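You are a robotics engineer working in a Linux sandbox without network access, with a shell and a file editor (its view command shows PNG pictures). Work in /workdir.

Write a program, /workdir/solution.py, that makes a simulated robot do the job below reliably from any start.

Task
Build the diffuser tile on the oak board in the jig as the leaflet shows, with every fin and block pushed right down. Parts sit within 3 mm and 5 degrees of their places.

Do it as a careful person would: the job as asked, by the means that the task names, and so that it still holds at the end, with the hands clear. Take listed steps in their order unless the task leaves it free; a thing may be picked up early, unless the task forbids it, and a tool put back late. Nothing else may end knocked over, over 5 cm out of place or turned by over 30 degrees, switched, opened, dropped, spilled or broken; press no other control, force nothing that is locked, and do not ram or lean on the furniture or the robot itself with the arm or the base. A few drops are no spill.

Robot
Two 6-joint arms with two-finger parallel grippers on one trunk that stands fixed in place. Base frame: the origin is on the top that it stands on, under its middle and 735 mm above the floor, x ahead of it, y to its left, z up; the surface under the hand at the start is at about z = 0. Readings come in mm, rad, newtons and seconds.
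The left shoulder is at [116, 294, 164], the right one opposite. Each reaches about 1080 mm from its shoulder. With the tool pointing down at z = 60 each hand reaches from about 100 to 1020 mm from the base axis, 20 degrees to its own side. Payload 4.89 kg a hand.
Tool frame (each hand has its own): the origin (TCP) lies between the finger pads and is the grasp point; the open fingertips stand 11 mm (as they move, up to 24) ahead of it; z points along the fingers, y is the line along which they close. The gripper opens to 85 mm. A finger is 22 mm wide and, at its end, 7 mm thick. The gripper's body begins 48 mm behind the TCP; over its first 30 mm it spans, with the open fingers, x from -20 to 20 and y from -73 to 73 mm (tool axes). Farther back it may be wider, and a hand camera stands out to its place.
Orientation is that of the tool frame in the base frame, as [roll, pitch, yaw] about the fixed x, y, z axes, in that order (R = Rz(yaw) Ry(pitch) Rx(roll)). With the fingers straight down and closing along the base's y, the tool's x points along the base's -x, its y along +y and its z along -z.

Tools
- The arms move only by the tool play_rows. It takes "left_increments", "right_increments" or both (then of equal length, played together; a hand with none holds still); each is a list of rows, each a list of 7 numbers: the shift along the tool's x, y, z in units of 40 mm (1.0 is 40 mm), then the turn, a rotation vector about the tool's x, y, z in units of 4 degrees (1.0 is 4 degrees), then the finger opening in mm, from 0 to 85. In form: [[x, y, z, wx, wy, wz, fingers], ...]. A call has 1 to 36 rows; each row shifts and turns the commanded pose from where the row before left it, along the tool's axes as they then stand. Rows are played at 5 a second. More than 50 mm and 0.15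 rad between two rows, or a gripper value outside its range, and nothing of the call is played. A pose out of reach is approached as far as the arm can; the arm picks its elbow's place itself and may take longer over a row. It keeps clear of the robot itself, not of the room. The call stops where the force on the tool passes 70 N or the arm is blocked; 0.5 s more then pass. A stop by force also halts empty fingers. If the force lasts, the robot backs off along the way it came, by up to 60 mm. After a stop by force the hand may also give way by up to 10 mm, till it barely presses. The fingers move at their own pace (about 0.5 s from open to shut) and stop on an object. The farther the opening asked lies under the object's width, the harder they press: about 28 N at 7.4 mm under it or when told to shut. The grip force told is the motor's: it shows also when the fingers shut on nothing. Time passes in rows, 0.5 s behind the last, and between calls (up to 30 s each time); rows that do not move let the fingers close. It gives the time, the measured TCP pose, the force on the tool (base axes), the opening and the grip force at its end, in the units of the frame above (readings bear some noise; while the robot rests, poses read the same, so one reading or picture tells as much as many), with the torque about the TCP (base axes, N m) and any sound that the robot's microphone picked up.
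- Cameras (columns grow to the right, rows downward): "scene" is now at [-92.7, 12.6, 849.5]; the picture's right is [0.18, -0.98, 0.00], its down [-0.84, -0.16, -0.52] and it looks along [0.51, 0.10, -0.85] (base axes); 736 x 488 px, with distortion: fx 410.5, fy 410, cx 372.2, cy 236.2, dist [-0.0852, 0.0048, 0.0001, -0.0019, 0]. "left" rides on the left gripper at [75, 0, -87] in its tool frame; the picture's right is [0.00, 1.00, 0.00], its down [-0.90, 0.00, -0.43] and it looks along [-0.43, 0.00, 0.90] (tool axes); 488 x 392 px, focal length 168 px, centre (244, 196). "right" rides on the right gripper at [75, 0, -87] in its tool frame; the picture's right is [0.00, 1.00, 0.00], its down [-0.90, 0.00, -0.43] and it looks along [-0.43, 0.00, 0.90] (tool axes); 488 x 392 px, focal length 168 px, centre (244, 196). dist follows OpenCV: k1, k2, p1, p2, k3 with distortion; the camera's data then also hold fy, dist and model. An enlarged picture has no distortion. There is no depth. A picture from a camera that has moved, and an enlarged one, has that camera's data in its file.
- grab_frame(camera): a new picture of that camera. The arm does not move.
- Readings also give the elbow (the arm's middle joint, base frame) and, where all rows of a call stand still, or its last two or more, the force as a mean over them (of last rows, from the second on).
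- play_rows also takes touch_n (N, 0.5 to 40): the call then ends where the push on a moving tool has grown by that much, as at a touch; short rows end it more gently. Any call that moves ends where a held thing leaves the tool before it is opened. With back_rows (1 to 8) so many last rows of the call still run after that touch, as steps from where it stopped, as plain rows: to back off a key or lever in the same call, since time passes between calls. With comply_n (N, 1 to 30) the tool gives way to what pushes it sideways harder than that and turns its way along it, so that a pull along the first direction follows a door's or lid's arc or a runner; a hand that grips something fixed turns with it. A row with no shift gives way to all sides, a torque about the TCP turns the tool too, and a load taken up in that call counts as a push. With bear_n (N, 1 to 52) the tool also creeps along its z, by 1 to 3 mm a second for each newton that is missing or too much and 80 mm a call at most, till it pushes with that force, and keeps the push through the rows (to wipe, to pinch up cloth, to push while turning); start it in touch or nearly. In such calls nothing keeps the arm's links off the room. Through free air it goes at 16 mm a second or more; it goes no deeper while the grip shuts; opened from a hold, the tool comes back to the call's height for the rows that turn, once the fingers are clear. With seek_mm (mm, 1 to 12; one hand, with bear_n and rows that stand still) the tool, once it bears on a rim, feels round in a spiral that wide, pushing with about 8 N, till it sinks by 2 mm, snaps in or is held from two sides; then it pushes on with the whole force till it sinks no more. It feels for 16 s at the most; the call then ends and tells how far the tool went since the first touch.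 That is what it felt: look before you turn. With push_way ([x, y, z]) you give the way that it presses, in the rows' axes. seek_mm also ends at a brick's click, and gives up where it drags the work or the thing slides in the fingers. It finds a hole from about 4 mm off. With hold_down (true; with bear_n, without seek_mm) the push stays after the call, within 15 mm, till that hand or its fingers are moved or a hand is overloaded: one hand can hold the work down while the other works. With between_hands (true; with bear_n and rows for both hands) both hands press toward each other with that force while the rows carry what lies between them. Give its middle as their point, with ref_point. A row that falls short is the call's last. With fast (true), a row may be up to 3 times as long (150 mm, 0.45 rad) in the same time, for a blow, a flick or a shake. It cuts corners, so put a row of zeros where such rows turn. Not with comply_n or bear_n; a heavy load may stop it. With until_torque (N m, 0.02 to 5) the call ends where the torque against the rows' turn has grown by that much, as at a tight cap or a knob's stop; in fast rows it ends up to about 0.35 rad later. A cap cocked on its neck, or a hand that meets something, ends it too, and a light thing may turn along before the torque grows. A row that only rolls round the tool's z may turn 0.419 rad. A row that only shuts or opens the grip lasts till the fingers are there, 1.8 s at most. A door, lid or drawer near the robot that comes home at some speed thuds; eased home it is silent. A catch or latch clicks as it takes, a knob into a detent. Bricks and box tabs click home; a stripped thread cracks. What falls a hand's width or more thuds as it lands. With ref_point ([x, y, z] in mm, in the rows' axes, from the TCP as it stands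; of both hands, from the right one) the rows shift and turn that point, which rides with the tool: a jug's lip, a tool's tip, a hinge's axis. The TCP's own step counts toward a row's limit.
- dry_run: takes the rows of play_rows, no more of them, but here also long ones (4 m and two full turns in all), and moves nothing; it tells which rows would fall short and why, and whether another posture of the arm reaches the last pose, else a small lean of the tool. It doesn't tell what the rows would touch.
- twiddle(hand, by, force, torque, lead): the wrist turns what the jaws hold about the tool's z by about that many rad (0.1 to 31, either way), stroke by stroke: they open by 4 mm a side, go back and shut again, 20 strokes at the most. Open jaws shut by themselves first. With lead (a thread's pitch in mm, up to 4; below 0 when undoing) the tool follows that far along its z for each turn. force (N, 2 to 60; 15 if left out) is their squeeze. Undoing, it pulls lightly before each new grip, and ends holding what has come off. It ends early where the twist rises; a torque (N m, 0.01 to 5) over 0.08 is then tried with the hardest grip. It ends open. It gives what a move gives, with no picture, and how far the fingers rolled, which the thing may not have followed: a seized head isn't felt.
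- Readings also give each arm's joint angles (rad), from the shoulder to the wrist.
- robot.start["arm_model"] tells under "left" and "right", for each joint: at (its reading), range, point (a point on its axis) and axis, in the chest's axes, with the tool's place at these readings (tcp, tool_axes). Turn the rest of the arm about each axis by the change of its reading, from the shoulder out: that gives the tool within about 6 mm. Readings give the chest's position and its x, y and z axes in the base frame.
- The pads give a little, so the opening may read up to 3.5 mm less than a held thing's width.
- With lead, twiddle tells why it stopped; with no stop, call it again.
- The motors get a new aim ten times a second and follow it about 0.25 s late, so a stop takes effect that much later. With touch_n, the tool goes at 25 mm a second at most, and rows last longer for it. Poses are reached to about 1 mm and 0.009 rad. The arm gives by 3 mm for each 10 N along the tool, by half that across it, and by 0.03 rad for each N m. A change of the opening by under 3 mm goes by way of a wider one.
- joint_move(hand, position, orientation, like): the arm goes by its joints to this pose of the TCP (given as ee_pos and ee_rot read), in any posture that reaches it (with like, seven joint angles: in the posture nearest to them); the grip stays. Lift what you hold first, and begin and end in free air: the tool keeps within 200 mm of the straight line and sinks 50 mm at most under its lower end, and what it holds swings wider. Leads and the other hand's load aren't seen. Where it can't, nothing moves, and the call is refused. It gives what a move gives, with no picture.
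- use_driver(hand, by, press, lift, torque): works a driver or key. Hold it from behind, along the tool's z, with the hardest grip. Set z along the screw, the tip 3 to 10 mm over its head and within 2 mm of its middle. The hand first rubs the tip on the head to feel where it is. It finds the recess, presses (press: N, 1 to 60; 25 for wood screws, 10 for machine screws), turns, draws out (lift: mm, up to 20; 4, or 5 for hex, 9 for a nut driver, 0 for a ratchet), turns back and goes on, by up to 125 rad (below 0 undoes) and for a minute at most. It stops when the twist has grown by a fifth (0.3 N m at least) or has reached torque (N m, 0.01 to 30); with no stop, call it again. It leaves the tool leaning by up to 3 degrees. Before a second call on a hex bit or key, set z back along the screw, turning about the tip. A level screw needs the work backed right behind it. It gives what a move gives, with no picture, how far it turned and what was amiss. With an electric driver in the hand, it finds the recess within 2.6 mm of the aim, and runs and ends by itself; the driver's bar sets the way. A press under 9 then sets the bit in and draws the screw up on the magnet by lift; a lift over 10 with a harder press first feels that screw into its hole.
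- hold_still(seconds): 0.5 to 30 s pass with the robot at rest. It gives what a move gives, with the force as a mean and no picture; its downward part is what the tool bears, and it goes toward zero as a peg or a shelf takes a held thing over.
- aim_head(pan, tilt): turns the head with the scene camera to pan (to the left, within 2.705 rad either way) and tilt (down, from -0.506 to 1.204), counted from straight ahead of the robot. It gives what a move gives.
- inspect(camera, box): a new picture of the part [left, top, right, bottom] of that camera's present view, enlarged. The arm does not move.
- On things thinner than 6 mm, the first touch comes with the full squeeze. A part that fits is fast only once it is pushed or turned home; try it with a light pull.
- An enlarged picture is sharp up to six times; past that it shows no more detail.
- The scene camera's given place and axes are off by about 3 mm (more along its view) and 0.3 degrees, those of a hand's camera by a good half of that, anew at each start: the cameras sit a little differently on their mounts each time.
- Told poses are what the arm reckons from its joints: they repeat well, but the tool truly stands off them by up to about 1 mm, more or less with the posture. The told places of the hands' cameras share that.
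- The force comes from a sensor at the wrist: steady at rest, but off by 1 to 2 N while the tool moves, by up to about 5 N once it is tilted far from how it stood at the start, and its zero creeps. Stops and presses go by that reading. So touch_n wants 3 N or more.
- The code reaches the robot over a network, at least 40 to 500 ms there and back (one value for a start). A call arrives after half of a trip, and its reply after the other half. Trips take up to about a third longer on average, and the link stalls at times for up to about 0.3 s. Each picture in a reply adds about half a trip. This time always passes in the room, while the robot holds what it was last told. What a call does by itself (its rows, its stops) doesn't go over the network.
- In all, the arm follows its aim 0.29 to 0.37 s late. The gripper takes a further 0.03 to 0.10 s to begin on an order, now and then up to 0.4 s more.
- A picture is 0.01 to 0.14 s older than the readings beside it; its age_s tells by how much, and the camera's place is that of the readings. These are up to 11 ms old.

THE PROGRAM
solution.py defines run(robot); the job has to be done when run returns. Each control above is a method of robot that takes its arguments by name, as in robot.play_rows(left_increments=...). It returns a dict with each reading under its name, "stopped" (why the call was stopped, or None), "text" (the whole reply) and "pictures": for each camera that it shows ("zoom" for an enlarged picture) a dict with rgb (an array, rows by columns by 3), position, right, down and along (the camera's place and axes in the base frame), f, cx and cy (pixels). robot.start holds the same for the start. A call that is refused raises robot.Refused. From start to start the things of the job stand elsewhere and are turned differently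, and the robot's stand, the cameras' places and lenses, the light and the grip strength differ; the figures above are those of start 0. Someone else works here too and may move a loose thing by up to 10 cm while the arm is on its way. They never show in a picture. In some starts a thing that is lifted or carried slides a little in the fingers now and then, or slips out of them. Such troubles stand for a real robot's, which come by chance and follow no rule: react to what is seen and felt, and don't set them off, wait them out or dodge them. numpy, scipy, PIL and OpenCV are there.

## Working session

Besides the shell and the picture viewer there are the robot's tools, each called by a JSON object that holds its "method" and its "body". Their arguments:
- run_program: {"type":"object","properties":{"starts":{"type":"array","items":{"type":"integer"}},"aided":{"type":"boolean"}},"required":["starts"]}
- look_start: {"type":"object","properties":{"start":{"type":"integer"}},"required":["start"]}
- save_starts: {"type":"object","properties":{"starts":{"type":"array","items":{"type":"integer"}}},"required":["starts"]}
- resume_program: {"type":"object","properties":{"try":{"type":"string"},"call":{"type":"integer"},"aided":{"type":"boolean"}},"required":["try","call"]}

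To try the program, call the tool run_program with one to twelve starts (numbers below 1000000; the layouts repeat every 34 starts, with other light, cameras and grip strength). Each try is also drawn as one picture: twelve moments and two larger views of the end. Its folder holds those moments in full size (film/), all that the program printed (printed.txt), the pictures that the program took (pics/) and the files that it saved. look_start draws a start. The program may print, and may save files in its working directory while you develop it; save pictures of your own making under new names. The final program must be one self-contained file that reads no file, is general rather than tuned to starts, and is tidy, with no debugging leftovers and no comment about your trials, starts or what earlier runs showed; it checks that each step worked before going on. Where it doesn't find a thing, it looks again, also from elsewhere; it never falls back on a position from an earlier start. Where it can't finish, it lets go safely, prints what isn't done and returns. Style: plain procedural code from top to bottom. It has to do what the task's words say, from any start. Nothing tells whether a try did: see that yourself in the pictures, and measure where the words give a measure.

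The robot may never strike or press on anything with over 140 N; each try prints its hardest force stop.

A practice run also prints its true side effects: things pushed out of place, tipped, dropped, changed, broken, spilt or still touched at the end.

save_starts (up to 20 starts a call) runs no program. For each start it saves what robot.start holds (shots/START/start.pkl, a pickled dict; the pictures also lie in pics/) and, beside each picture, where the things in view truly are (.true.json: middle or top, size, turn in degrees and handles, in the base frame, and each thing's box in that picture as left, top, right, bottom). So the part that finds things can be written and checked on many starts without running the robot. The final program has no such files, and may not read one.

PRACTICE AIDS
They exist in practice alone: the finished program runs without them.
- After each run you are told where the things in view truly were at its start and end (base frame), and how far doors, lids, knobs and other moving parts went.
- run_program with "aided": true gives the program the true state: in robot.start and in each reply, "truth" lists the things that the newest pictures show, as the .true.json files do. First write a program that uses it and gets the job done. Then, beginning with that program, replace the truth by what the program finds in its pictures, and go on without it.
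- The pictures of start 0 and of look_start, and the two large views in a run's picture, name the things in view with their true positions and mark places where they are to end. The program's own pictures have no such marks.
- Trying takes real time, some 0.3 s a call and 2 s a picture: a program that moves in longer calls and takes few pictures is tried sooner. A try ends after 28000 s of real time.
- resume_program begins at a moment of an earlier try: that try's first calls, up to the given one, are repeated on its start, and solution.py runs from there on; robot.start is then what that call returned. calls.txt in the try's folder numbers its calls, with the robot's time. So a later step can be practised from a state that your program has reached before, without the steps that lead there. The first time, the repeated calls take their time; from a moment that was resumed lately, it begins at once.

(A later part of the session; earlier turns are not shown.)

{"method": "run_program", "body": {"starts": [7011,7012,7013,7014,7015,7016,7017,7018,7019,7020], "aided": true}}

```text
start 7011: the program ran to its end; ended at 841 s after 352 calls; force stops 0; side effects: none; picture: runs/049_start7011/film.png
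truly, at the start (base frame, mm): birch fin middle [745.0, 87.0, 29.0], turned -178.0 degrees; walnut fin middle [388.0, 120.0, 26.0], turned -100.0 degrees; birch fin middle [746.0, 51.0, 29.0], turned -178.0 degrees; walnut fin middle [353.0, 126.0, 26.0], turned -100.0 degrees; birch fin middle [747.0, 15.0, 29.0], turned -178.0 degrees; walnut fin middle [317.0, 132.0, 26.0], turned -100.0 degrees; birch fin middle [749.0, -21.0, 29.0], turned -178.0 degrees; walnut fin middle [282.0, 138.0, 26.0], turned -100.0 degrees; medium teal block middle [291.0, 1.0, 23.0], turned 168.0 degrees; short yellow block middle [850.0, 165.0, 13.0], turned 172.0 degrees; tall red block middle [120.0, 69.0, 32.0], turned 179.0 degrees; short yellow block middle [906.0, 53.0, 13.0], turned -159.0 degrees; tall red block middle [219.0, -3.0, 32.0], turned -128.0 degrees; medium teal block middle [91.0, -8.0, 23.0], turned -91.0 degrees; tall red block middle [775.0, 171.0, 32.0], turned 164.0 degrees; medium teal block middle [144.0, 149.0, 23.0], turned -66.0 degrees
truly, at the end (base frame, mm): birch fin middle [531.0, 98.0, 35.0], turned 180.0 degrees; walnut fin middle [460.0, 75.0, 38.0], turned 90.0 degrees; birch fin middle [531.0, 51.0, 35.0], turned 180.0 degrees; walnut fin middle [507.0, 75.0, 38.0], turned -90.0 degrees; birch fin middle [530.0, 145.0, 35.0], turned 180.0 degrees; walnut fin middle [601.0, 74.0, 38.0], turned -90.0 degrees; birch fin middle [531.0, 4.0, 35.0], turned 180.0 degrees; walnut fin middle [554.0, 75.0, 38.0], turned -90.0 degrees; medium teal block middle [291.0, 1.0, 23.0], turned 168.0 degrees; short yellow block middle [850.0, 165.0, 13.0], turned 172.0 degrees; tall red block middle [120.0, 69.0, 32.0], turned 179.0 degrees; short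 yellow block middle [906.0, 53.0, 13.0], turned -159.0 degrees; tall red block middle [219.0, -3.0, 32.0], turned -128.0 degrees; medium teal block middle [91.0, -8.0, 23.0], turned -91.0 degrees; tall red block middle [775.0, 171.0, 32.0], turned 164.0 degrees; medium teal block middle [144.0, 149.0, 23.0], turned -66.0 degrees
birch fin 1: the birch part slipped out of the fingers
walnut fin 1: the walnut part slipped out of the fingers
Stopped: dev stop. Not done: yellow block of the back row, teal block of the back row, red block of the back row, yellow block of the middle row, teal block of the middle row, red block of the middle row, yellow block of the front row, teal block of the front row, red block of the front row.
calls 5 pics 58 [342  828.5]

start 7012: the program ran to its end; ended at 878 s after 382 calls; force stops 0; side effects: none; picture: runs/049_start7012/film.png
truly, at the start (base frame, mm): birch fin middle [783.0, 149.0, 29.0], turned 175.0 degrees; walnut fin middle [360.0, 156.0, 26.0], turned -93.0 degrees; birch fin middle [780.0, 114.0, 29.0], turned 175.0 degrees; walnut fin middle [324.0, 157.0, 26.0], turned -93.0 degrees; birch fin middle [777.0, 78.0, 29.0], turned 175.0 degrees; walnut fin middle [288.0, 159.0, 26.0], turned -93.0 degrees; birch fin middle [774.0, 42.0, 29.0], turned 175.0 degrees; walnut fin middle [253.0, 161.0, 26.0], turned -93.0 degrees; medium teal block middle [185.0, 55.0, 23.0], turned -174.0 degrees; short yellow block middle [814.0, 295.0, 13.0], turned -144.0 degrees; tall red block middle [90.0, 97.0, 32.0], turned -66.0 degrees; short yellow block middle [921.0, 141.0, 13.0], turned 164.0 degrees; tall red block middle [255.0, -2.0, 32.0], turned -158.0 degrees; medium teal block middle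 [98.0, 11.0, 23.0], turned 173.0 degrees; tall red block middle [1006.0, 160.0, 32.0], turned 116.0 degrees; medium teal block middle [172.0, 127.0, 23.0], turned 158.0 degrees
truly, at the end (base frame, mm): birch fin middle [531.0, 98.0, 35.0], turned 180.0 degrees; walnut fin middle [460.0, 75.0, 38.0], turned 90.0 degrees; birch fin middle [531.0, 51.0, 35.0], turned 180.0 degrees; walnut fin middle [601.0, 75.0, 38.0], turned -90.0 degrees; birch fin middle [531.0, 4.0, 35.0], turned -180.0 degrees; walnut fin middle [554.0, 75.0, 38.0], turned -90.0 degrees; birch fin middle [531.0, 145.0, 35.0], turned 0.0 degrees; walnut fin middle [507.0, 75.0, 38.0], turned -90.0 degrees; medium teal block middle [185.0, 55.0, 23.0], turned -174.0 degrees; short yellow block middle [814.0, 295.0, 13.0], turned -144.0 degrees; tall red block middle [90.0, 97.0, 32.0], turned -66.0 degrees; short yellow block middle [921.0, 141.0, 13.0], turned 164.0 degrees; tall red block middle [255.0, -2.0, 32.0], turned -158.0 degrees; medium teal block middle [98.0, 11.0, 23.0], turned 173.0 degrees; tall red block middle [1006.0, 160.0, 32.0], turned 116.0 degrees; medium teal block middle [172.0, 127.0, 23.0], turned 158.0 degrees
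birch fin 1: the birch part slipped out of the fingers
walnut fin 1: the walnut part slipped out of the fingers
Stopped: dev stop. Not done: yellow block of the back row, teal block of the back row, red block of the back row, yellow block of the middle row, teal block of the middle row, red block of the middle row, yellow block of the front row, teal block of the front row, red block of the front row.
calls 6 pics 66 [371  866.6]

start 7013: the program ran to its end; ended at 707 s after 324 calls; force stops 0; side effects: none; picture: runs/049_start7013/film.png
truly, at the start (base frame, mm): birch fin middle [258.0, 224.0, 29.0], turned -82.0 degrees; walnut fin middle [310.0, -121.0, 26.0], turned -10.0 degrees; birch fin middle [294.0, 229.0, 29.0], turned -82.0 degrees; walnut fin middle [304.0, -157.0, 26.0], turned -10.0 degrees; birch fin middle [330.0, 233.0, 29.0], turned -82.0 degrees; walnut fin middle [298.0, -192.0, 26.0], turned -10.0 degrees; birch fin middle [365.0, 238.0, 29.0], turned -82.0 degrees; walnut fin middle [291.0, -227.0, 26.0], turned -10.0 degrees; medium teal block middle [303.0, -298.0, 23.0], turned -138.0 degrees; short yellow block middle [108.0, 269.0, 13.0], turned -110.0 degrees; tall red block middle [300.0, -419.0, 32.0], turned -103.0 degrees; short yellow block middle [348.0, 430.0, 13.0], turned -127.0 degrees; tall red block middle [376.0, -291.0, 32.0], turned 81.0 degrees; medium teal block middle [425.0, -371.0, 23.0], turned -81.0 degrees; tall red block middle [177.0, 268.0, 32.0], turned -89.0 degrees; medium teal block middle [109.0, -223.0, 23.0], turned -98.0 degrees
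truly, at the end (base frame, mm): birch fin middle [255.0, 30.0, 35.0], turned -90.0 degrees; walnut fin middle [325.0, 101.0, 38.0], turned 0.0 degrees; birch fin middle [302.0, 30.0, 35.0], turned -90.0 degrees; walnut fin middle [326.0, -40.0, 38.0], turned -180.0 degrees; birch fin middle [396.0, 30.0, 35.0], turned -90.0 degrees; walnut fin middle [325.0, 7.0, 38.0], turned 0.0 degrees; birch fin middle [349.0, 30.0, 35.0], turned 90.0 degrees; walnut fin middle [325.0, 54.0, 38.0], turned 0.0 degrees; medium teal block middle [303.0, -298.0, 23.0], turned -138.0 degrees; short yellow block middle [108.0, 269.0, 13.0], turned -110.0 degrees; tall red block middle [300.0, -419.0, 32.0], turned -103.0 degrees; short yellow block middle [348.0, 430.0, 13.0], turned -127.0 degrees; tall red block middle [376.0, -291.0, 32.0], turned 81.0 degrees; medium teal block middle [425.0, -371.0, 23.0], turned -81.0 degrees; tall red block middle [177.0, 268.0, 32.0], turned -89.0 degrees; medium teal block middle [109.0, -223.0, 23.0], turned -98.0 degrees
birch fin 2: the birch part slipped out of the fingers
walnut fin 2: the walnut part slipped out of the fingers
Stopped: dev stop. Not done: yellow block of the back row, teal block of the back row, red block of the back row, yellow block of the middle row, teal block of the middle row, red block of the middle row, yellow block of the front row, teal block of the front row, red block of the front row.
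calls 8 pics 45 [311  687.0]

start 7014: the program ran to its end; ended at 979 s after 414 calls; force stops 0; side effects: none; picture: runs/049_start7014/film.png
truly, at the start (base frame, mm): birch fin middle [225.0, -292.0, 29.0], turned -18.0 degrees; walnut fin middle [635.0, -213.0, 26.0], turned 90.0 degrees; birch fin middle [236.0, -258.0, 29.0], turned -18.0 degrees; walnut fin middle [671.0, -213.0, 26.0], turned 90.0 degrees; birch fin middle [247.0, -224.0, 29.0], turned -18.0 degrees; walnut fin middle [707.0, -213.0, 26.0], turned 90.0 degrees; birch fin middle [259.0, -190.0, 29.0], turned -18.0 degrees; walnut fin middle [743.0, -213.0, 26.0], turned 90.0 degrees; medium teal block middle [845.0, -195.0, 23.0], turned -106.0 degrees; short yellow block middle [67.0, -284.0, 13.0], turned 20.0 degrees; tall red block middle [926.0, -226.0, 32.0], turned 31.0 degrees; short yellow block middle [44.0, -103.0, 13.0], turned -1.0 degrees; tall red block middle [792.0, -86.0, 32.0], turned 53.0 degrees; medium teal block middle [926.0, -136.0, 23.0], turned -22.0 degrees; tall red block middle [87.0, -192.0, 32.0], turned -34.0 degrees; medium teal block middle [725.0, -351.0, 23.0], turned 16.0 degrees
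truly, at the end (base frame, mm): birch fin middle [471.0, -245.0, 35.0], turned 0.0 degrees; walnut fin middle [400.0, -174.0, 38.0], turned 90.0 degrees; birch fin middle [471.0, -198.0, 35.0], turned 0.0 degrees; walnut fin middle [541.0, -175.0, 38.0], turned 90.0 degrees; birch fin middle [471.0, -151.0, 35.0], turned 0.0 degrees; walnut fin middle [494.0, -174.0, 38.0], turned 90.0 degrees; birch fin middle [470.0, -104.0, 35.0], turned 0.0 degrees; walnut fin middle [447.0, -174.0, 38.0], turned 90.0 degrees; medium teal block middle [845.0, -195.0, 23.0], turned -106.0 degrees; short yellow block middle [67.0, -284.0, 13.0], turned 20.0 degrees; tall red block middle [926.0, -226.0, 32.0], turned 31.0 degrees; short yellow block middle [44.0, -103.0, 13.0], turned -1.0 degrees; tall red block middle [792.0, -86.0, 32.0], turned 53.0 degrees; medium teal block middle [926.0, -136.0, 23.0], turned -22.0 degrees; tall red block middle [87.0, -192.0, 32.0], turned -34.0 degrees; medium teal block middle [725.0, -351.0, 23.0], turned 16.0 degrees
birch fin 1: the birch part slipped out of the fingers
birch fin 1: the fingers did not close on the birch part
birch fin 1: the birch part slipped out of the fingers
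walnut fin 2: the walnut part slipped out of the fingers
walnut fin 4: the walnut part slipped out of the fingers
walnut fin 4: stopped in row 1 (right hand): the held thing left the tool; the commanded pose is now the measured one
walnut fin 4: the walnut part slipped out of the fingers
Stopped: dev stop. Not done: yellow block of the back row, teal block of the back row, red block of the back row, yellow block of the middle row, teal block of the middle row, red block of the middle row, yellow block of the front row, teal block of the front row, red block of the front row.
calls 8 pics 58 [401  964.1]

start 7015: the program ran to its end; ended at 817 s after 329 calls; force stops 0; side effects: none; picture: runs/049_start7015/film.png
truly, at the start (base frame, mm): birch fin middle [742.0, 252.0, 29.0], turned -164.0 degrees; walnut fin middle [372.0, 98.0, 26.0], turned -109.0 degrees; birch fin middle [752.0, 217.0, 29.0], turned -164.0 degrees; walnut fin middle [338.0, 110.0, 26.0], turned -109.0 degrees; birch fin middle [763.0, 183.0, 29.0], turned -164.0 degrees; walnut fin middle [304.0, 122.0, 26.0], turned -109.0 degrees; birch fin middle [773.0, 148.0, 29.0], turned -164.0 degrees; walnut fin middle [270.0, 134.0, 26.0], turned -109.0 degrees; medium teal block middle [157.0, 91.0, 23.0], turned 167.0 degrees; short yellow block middle [902.0, 248.0, 13.0], turned 156.0 degrees; tall red block middle [75.0, 89.0, 32.0], turned -175.0 degrees; short yellow block middle [864.0, -11.0, 13.0], turned -164.0 degrees; tall red block middle [236.0, -18.0, 32.0], turned 66.0 degrees; medium teal block middle [137.0, 9.0, 23.0], turned 148.0 degrees; tall red block middle [975.0, 64.0, 32.0], turned -19.0 degrees; medium teal block middle [319.0, 279.0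, 23.0], turned 125.0 degrees
truly, at the end (base frame, mm): birch fin middle [531.0, 98.0, 35.0], turned 180.0 degrees; walnut fin middle [601.0, 75.0, 38.0], turned -90.0 degrees; birch fin middle [530.0, 51.0, 35.0], turned 180.0 degrees; walnut fin middle [554.0, 75.0, 38.0], turned -90.0 degrees; birch fin middle [530.0, 4.0, 35.0], turned 180.0 degrees; walnut fin middle [460.0, 75.0, 38.0], turned -90.0 degrees; birch fin middle [531.0, 145.0, 35.0], turned 180.0 degrees; walnut fin middle [507.0, 75.0, 38.0], turned -90.0 degrees; medium teal block middle [157.0, 91.0, 23.0], turned 167.0 degrees; short yellow block middle [902.0, 248.0, 13.0], turned 156.0 degrees; tall red block middle [75.0, 89.0, 32.0], turned -175.0 degrees; short yellow block middle [864.0, -11.0, 13.0], turned -164.0 degrees; tall red block middle [236.0, -18.0, 32.0], turned 66.0 degrees; medium teal block middle [137.0, 9.0, 23.0], turned 148.0 degrees; tall red block middle [975.0, 64.0, 32.0], turned -19.0 degrees; medium teal block middle [319.0, 279.0, 23.0], turned 125.0 degrees
birch fin 1: the birch part slipped out of the fingers
walnut fin 1: the walnut part slipped out of the fingers
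Stopped: dev stop. Not done: yellow block of the back row, teal block of the back row, red block of the back row, yellow block of the middle row, teal block of the middle row, red block of the middle row, yellow block of the front row, teal block of the front row, red block of the front row.
calls 6 pics 58 [318  803.5]

start 7016: the program ran to its end; ended at 903 s after 418 calls; force stops 0; side effects: none; picture: runs/049_start7016/film.png
truly, at the start (base frame, mm): birch fin middle [738.0, 106.0, 29.0], turned -170.0 degrees; walnut fin middle [387.0, 84.0, 26.0], turned -96.0 degrees; birch fin middle [744.0, 71.0, 29.0], turned -170.0 degrees; walnut fin middle [351.0, 88.0, 26.0], turned -96.0 degrees; birch fin middle [751.0, 35.0, 29.0], turned -170.0 degrees; walnut fin middle [316.0, 92.0, 26.0], turned -96.0 degrees; birch fin middle [757.0, 0.0, 29.0], turned -170.0 degrees; walnut fin middle [280.0, 96.0, 26.0], turned -96.0 degrees; medium teal block middle [174.0, 100.0, 23.0], turned 72.0 degrees; short yellow block middle [942.0, 136.0, 13.0], turned 158.0 degrees; tall red block middle [82.0, 170.0, 32.0], turned -177.0 degrees; short yellow block middle [911.0, -49.0, 13.0], turned -149.0 degrees; tall red block middle [216.0, 19.0, 32.0], turned 179.0 degrees; medium teal block middle [89.0, 46.0, 23.0], turned -163.0 degrees; tall red block middle [812.0, 194.0, 32.0], turned 150.0 degrees; medium teal block middle [309.0, 249.0, 23.0], turned -163.0 degrees
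truly, at the end (base frame, mm): birch fin middle [530.0, 98.0, 35.0], turned 180.0 degrees; walnut fin middle [460.0, 75.0, 38.0], turned -90.0 degrees; birch fin middle [530.0, 145.0, 35.0], turned 180.0 degrees; walnut fin middle [507.0, 74.0, 38.0], turned -90.0 degrees; birch fin middle [531.0, 51.0, 35.0], turned 180.0 degrees; walnut fin middle [601.0, 74.0, 38.0], turned -90.0 degrees; birch fin middle [531.0, 4.0, 35.0], turned -180.0 degrees; walnut fin middle [554.0, 74.0, 38.0], turned -90.0 degrees; medium teal block middle [174.0, 100.0, 23.0], turned 72.0 degrees; short yellow block middle [942.0, 136.0, 13.0], turned 158.0 degrees; tall red block middle [82.0, 170.0, 32.0], turned -177.0 degrees; short yellow block middle [911.0, -49.0, 13.0], turned -149.0 degrees; tall red block middle [216.0, 19.0, 32.0], turned 179.0 degrees; medium teal block middle [89.0, 46.0, 23.0], turned -163.0 degrees; tall red block middle [812.0, 194.0, 32.0], turned 150.0 degrees; medium teal block middle [309.0, 249.0, 23.0], turned -163.0 degrees
birch fin 1: the birch part slipped out of the fingers
birch fin 3: the fingers did not close on the birch part
walnut fin 1: the walnut part slipped out of the fingers
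walnut fin 4: the walnut part slipped out of the fingers
walnut fin 4: stopped in row 1 (left hand): the held thing left the tool; the commanded pose is now the measured one
Stopped: dev stop. Not done: yellow block of the back row, teal block of the back row, red block of the back row, yellow block of the middle row, teal block of the middle row, red block of the middle row, yellow block of the front row, teal block of the front row, red block of the front row.
calls 5 pics 69 [408  892.8]

start 7017: the program ran to its end; ended at 973 s after 380 calls; force stops 0; side effects: none; picture: runs/049_start7017/film.png
truly, at the start (base frame, mm): birch fin middle [787.0, 83.0, 29.0], turned 152.0 degrees; walnut fin middle [360.0, 215.0, 26.0], turned -87.0 degrees; birch fin middle [770.0, 51.0, 29.0], turned 152.0 degrees; walnut fin middle [324.0, 213.0, 26.0], turned -87.0 degrees; birch fin middle [753.0, 20.0, 29.0], turned 152.0 degrees; walnut fin middle [288.0, 212.0, 26.0], turned -87.0 degrees; birch fin middle [736.0, -12.0, 29.0], turned 152.0 degrees; walnut fin middle [252.0, 210.0, 26.0], turned -87.0 degrees; medium teal block middle [312.0, 6.0, 23.0], turned 174.0 degrees; short yellow block middle [844.0, 206.0, 13.0], turned -175.0 degrees; tall red block middle [63.0, 75.0, 32.0], turned 11.0 degrees; short yellow block middle [950.0, -18.0, 13.0], turned 169.0 degrees; tall red block middle [307.0, 85.0, 32.0], turned -145.0 degrees; medium teal block middle [167.0, 104.0, 23.0], turned -172.0 degrees; tall red block middle [964.0, 79.0, 32.0], turned 61.0 degrees; medium teal block middle [188.0, 260.0, 23.0], turned -169.0 degrees
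truly, at the end (base frame, mm): birch fin middle [531.0, 4.0, 35.0], turned 0.0 degrees; walnut fin middle [601.0, 75.0, 38.0], turned -90.0 degrees; birch fin middle [531.0, 98.0, 35.0], turned -180.0 degrees; walnut fin middle [460.0, 75.0, 38.0], turned 90.0 degrees; birch fin middle [531.0, 51.0, 35.0], turned -180.0 degrees; walnut fin middle [554.0, 75.0, 38.0], turned -90.0 degrees; birch fin middle [531.0, 145.0, 35.0], turned -180.0 degrees; walnut fin middle [507.0, 75.0, 38.0], turned -90.0 degrees; medium teal block middle [312.0, 6.0, 23.0], turned 174.0 degrees; short yellow block middle [844.0, 206.0, 13.0], turned -175.0 degrees; tall red block middle [63.0, 75.0, 32.0], turned 11.0 degrees; short yellow block middle [950.0, -18.0, 13.0], turned 169.0 degrees; tall red block middle [307.0, 85.0, 32.0], turned -145.0 degrees; medium teal block middle [167.0, 104.0, 23.0], turned -172.0 degrees; tall red block middle [964.0, 79.0, 32.0], turned 61.0 degrees; medium teal block middle [188.0, 260.0, 23.0], turned -169.0 degrees
birch fin 2: the birch part slipped out of the fingers
birch fin 4: the fingers did not close on the birch part
birch fin 4: stopped in row 3 (left hand): the held thing left the tool; the commanded pose is now the measured one
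walnut fin 2: the walnut part slipped out of the fingers
Stopped: dev stop. Not done: yellow block of the back row, teal block of the back row, red block of the back row, yellow block of the middle row, teal block of the middle row, red block of the middle row, yellow block of the front row, teal block of the front row, red block of the front row.
calls 7 pics 60 [368  957.4]

start 7018: the program ran to its end; ended at 880 s after 382 calls; force stops 0; side effects: none; picture: runs/049_start7018/film.png
truly, at the start (base frame, mm): birch fin middle [798.0, 246.0, 29.0], turned 148.0 degrees; walnut fin middle [358.0, 131.0, 26.0], turned -91.0 degrees; birch fin middle [779.0, 215.0, 29.0], turned 148.0 degrees; walnut fin middle [322.0, 132.0, 26.0], turned -91.0 degrees; birch fin middle [760.0, 184.0, 29.0], turned 148.0 degrees; walnut fin middle [286.0, 132.0, 26.0], turned -91.0 degrees; birch fin middle [741.0, 154.0, 29.0], turned 148.0 degrees; walnut fin middle [250.0, 133.0, 26.0], turned -91.0 degrees; medium teal block middle [322.0, -16.0, 23.0], turned -144.0 degrees; short yellow block middle [926.0, 112.0, 13.0], turned -147.0 degrees; tall red block middle [119.0, 96.0, 32.0], turned 166.0 degrees; short yellow block middle [936.0, 6.0, 13.0], turned -161.0 degrees; tall red block middle [232.0, -8.0, 32.0], turned 88.0 degrees; medium teal block middle [164.0, 24.0, 23.0], turned 177.0 degrees; tall red block middle [823.0, 58.0, 32.0], turned -158.0 degrees; medium teal block middle [189.0, 245.0, 23.0], turned -180.0 degrees
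truly, at the end (base frame, mm): birch fin middle [531.0, 5.0, 35.0], turned 180.0 degrees; walnut fin middle [554.0, 76.0, 38.0], turned 90.0 degrees; birch fin middle [531.0, 52.0, 35.0], turned 180.0 degrees; walnut fin middle [601.0, 76.0, 38.0], turned -90.0 degrees; birch fin middle [531.0, 146.0, 35.0], turned -180.0 degrees; walnut fin middle [460.0, 75.0, 38.0], turned -90.0 degrees; birch fin middle [531.0, 99.0, 35.0], turned 0.0 degrees; walnut fin middle [507.0, 76.0, 38.0], turned -90.0 degrees; medium teal block middle [322.0, -16.0, 23.0], turned -144.0 degrees; short yellow block middle [926.0, 112.0, 13.0], turned -147.0 degrees; tall red block middle [119.0, 96.0, 32.0], turned 166.0 degrees; short yellow block middle [936.0, 6.0, 13.0], turned -161.0 degrees; tall red block middle [232.0, -8.0, 32.0], turned 88.0 degrees; medium teal block middle [164.0, 24.0, 23.0], turned 177.0 degrees; tall red block middle [823.0, 58.0, 32.0], turned -158.0 degrees; medium teal block middle [189.0, 245.0, 23.0], turned -180.0 degrees
birch fin 1: the birch part slipped out of the fingers
walnut fin 1: the walnut part slipped out of the fingers
walnut fin 1: the fingers did not close on the walnut part
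Stopped: dev stop. Not done: yellow block of the back row, teal block of the back row, red block of the back row, yellow block of the middle row, teal block of the middle row, red block of the middle row, yellow block of the front row, teal block of the front row, red block of the front row.
calls 7 pics 61 [370  865.4]

start 7019: the program ran to its end; ended at 734 s after 315 calls; force stops 0; side effects: none; picture: runs/049_start7019/film.png
truly, at the start (base frame, mm): birch fin middle [801.0, 254.0, 29.0], turned 178.0 degrees; walnut fin middle [415.0, 154.0, 26.0], turned -75.0 degrees; birch fin middle [800.0, 218.0, 29.0], turned 178.0 degrees; walnut fin middle [381.0, 145.0, 26.0], turned -75.0 degrees; birch fin middle [799.0, 182.0, 29.0], turned 178.0 degrees; walnut fin middle [346.0, 135.0, 26.0], turned -75.0 degrees; birch fin middle [798.0, 146.0, 29.0], turned 178.0 degrees; walnut fin middle [311.0, 126.0, 26.0], turned -75.0 degrees; medium teal block middle [243.0, 82.0, 23.0], turned -175.0 degrees; short yellow block middle [874.0, 62.0, 13.0], turned -152.0 degrees; tall red block middle [153.0, 145.0, 32.0], turned 175.0 degrees; short yellow block middle [948.0, 40.0, 13.0], turned -168.0 degrees; tall red block middle [240.0, -4.0, 32.0], turned -75.0 degrees; medium teal block middle [139.0, 21.0, 23.0], turned -173.0 degrees; tall red block middle [1026.0, 26.0, 32.0], turned 136.0 degrees; medium teal block middle [350.0, 270.0, 23.0], turned 177.0 degrees
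truly, at the end (base frame, mm): birch fin middle [580.0, 98.0, 35.0], turned -180.0 degrees; walnut fin middle [510.0, 75.0, 38.0], turned 90.0 degrees; birch fin middle [580.0, 145.0, 35.0], turned 0.0 degrees; walnut fin middle [604.0, 75.0, 38.0], turned -90.0 degrees; birch fin middle [580.0, 51.0, 35.0], turned -180.0 degrees; walnut fin middle [557.0, 75.0, 38.0], turned -90.0 degrees; birch fin middle [581.0, 4.0, 35.0], turned -180.0 degrees; walnut fin middle [651.0, 75.0, 38.0], turned -90.0 degrees; medium teal block middle [223.0, 63.0, 23.0], turned -150.0 degrees; short yellow block middle [874.0, 62.0, 13.0], turned -152.0 degrees; tall red block middle [153.0, 145.0, 32.0], turned 175.0 degrees; short yellow block middle [948.0, 40.0, 13.0], turned -168.0 degrees; tall red block middle [240.0, -4.0, 32.0], turned -75.0 degrees; medium teal block middle [139.0, 21.0, 23.0], turned -173.0 degrees; tall red block middle [1026.0, 26.0, 32.0], turned 136.0 degrees; medium teal block middle [350.0, 270.0, 23.0], turned 177.0 degrees
birch fin 3: the birch part slipped out of the fingers
birch fin 4: the birch part slipped out of the fingers
walnut fin 1: the walnut part slipped out of the fingers
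Stopped: dev stop. Not done: yellow block of the back row, teal block of the back row, red block of the back row, yellow block of the middle row, teal block of the middle row, red block of the middle row, yellow block of the front row, teal block of the front row, red block of the front row.
calls 6 pics 57 [304  721.5]

start 7020: the program ran to its end; ended at 834 s after 361 calls; force stops 0; side effects: none; picture: runs/049_start7020/film.png
truly, at the start (base frame, mm): birch fin middle [733.0, 117.0, 29.0], turned -166.0 degrees; walnut fin middle [382.0, 62.0, 26.0], turned -93.0 degrees; birch fin middle [741.0, 82.0, 29.0], turned -166.0 degrees; walnut fin middle [347.0, 64.0, 26.0], turned -93.0 degrees; birch fin middle [750.0, 47.0, 29.0], turned -166.0 degrees; walnut fin middle [311.0, 66.0, 26.0], turned -93.0 degrees; birch fin middle [759.0, 12.0, 29.0], turned -166.0 degrees; walnut fin middle [275.0, 68.0, 26.0], turned -93.0 degrees; medium teal block middle [281.0, 209.0, 23.0], turned -144.0 degrees; short yellow block middle [947.0, 183.0, 13.0], turned -151.0 degrees; tall red block middle [87.0, 138.0, 32.0], turned 94.0 degrees; short yellow block middle [924.0, -47.0, 13.0], turned 173.0 degrees; tall red block middle [214.0, 12.0, 32.0], turned 137.0 degrees; medium teal block middle [115.0, 20.0, 23.0], turned -157.0 degrees; tall red block middle [887.0, 80.0, 32.0], turned 164.0 degrees; medium teal block middle [202.0, 178.0, 23.0], turned -176.0 degrees
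truly, at the end (base frame, mm): birch fin middle [531.0, 98.0, 35.0], turned -180.0 degrees; walnut fin middle [601.0, 75.0, 38.0], turned -90.0 degrees; birch fin middle [531.0, 145.0, 35.0], turned -180.0 degrees; walnut fin middle [554.0, 75.0, 38.0], turned -90.0 degrees; birch fin middle [531.0, 51.0, 35.0], turned -180.0 degrees; walnut fin middle [507.0, 75.0, 38.0], turned -90.0 degrees; birch fin middle [531.0, 4.0, 35.0], turned -180.0 degrees; walnut fin middle [460.0, 75.0, 38.0], turned -90.0 degrees; medium teal block middle [281.0, 209.0, 23.0], turned -144.0 degrees; tall red block middle [87.0, 138.0, 32.0], turned 94.0 degrees; short yellow block middle [924.0, -47.0, 13.0], turned 173.0 degrees; tall red block middle [214.0, 12.0, 32.0], turned 137.0 degrees; medium teal block middle [115.0, 20.0, 23.0], turned -157.0 degrees; medium teal block middle [202.0, 178.0, 23.0], turned -176.0 degrees; short yellow block middle [210.0, 328.0, 13.0], turned 127.0 degrees; fin stand middle [328.0, 65.0, 8.0], turned -93.0 degrees
birch fin 1: the birch part slipped out of the fingers
walnut fin 1: the walnut part slipped out of the fingers
walnut fin 1: the fingers did not close on the walnut part
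walnut fin 1: the fingers did not close on the walnut part
Stopped: dev stop. Not done: yellow block of the back row, teal block of the back row, red block of the back row, yellow block of the middle row, teal block of the middle row, red block of the middle row, yellow block of the front row, teal block of the front row, red block of the front row.
calls 5 pics 58 [351  822.1]
```

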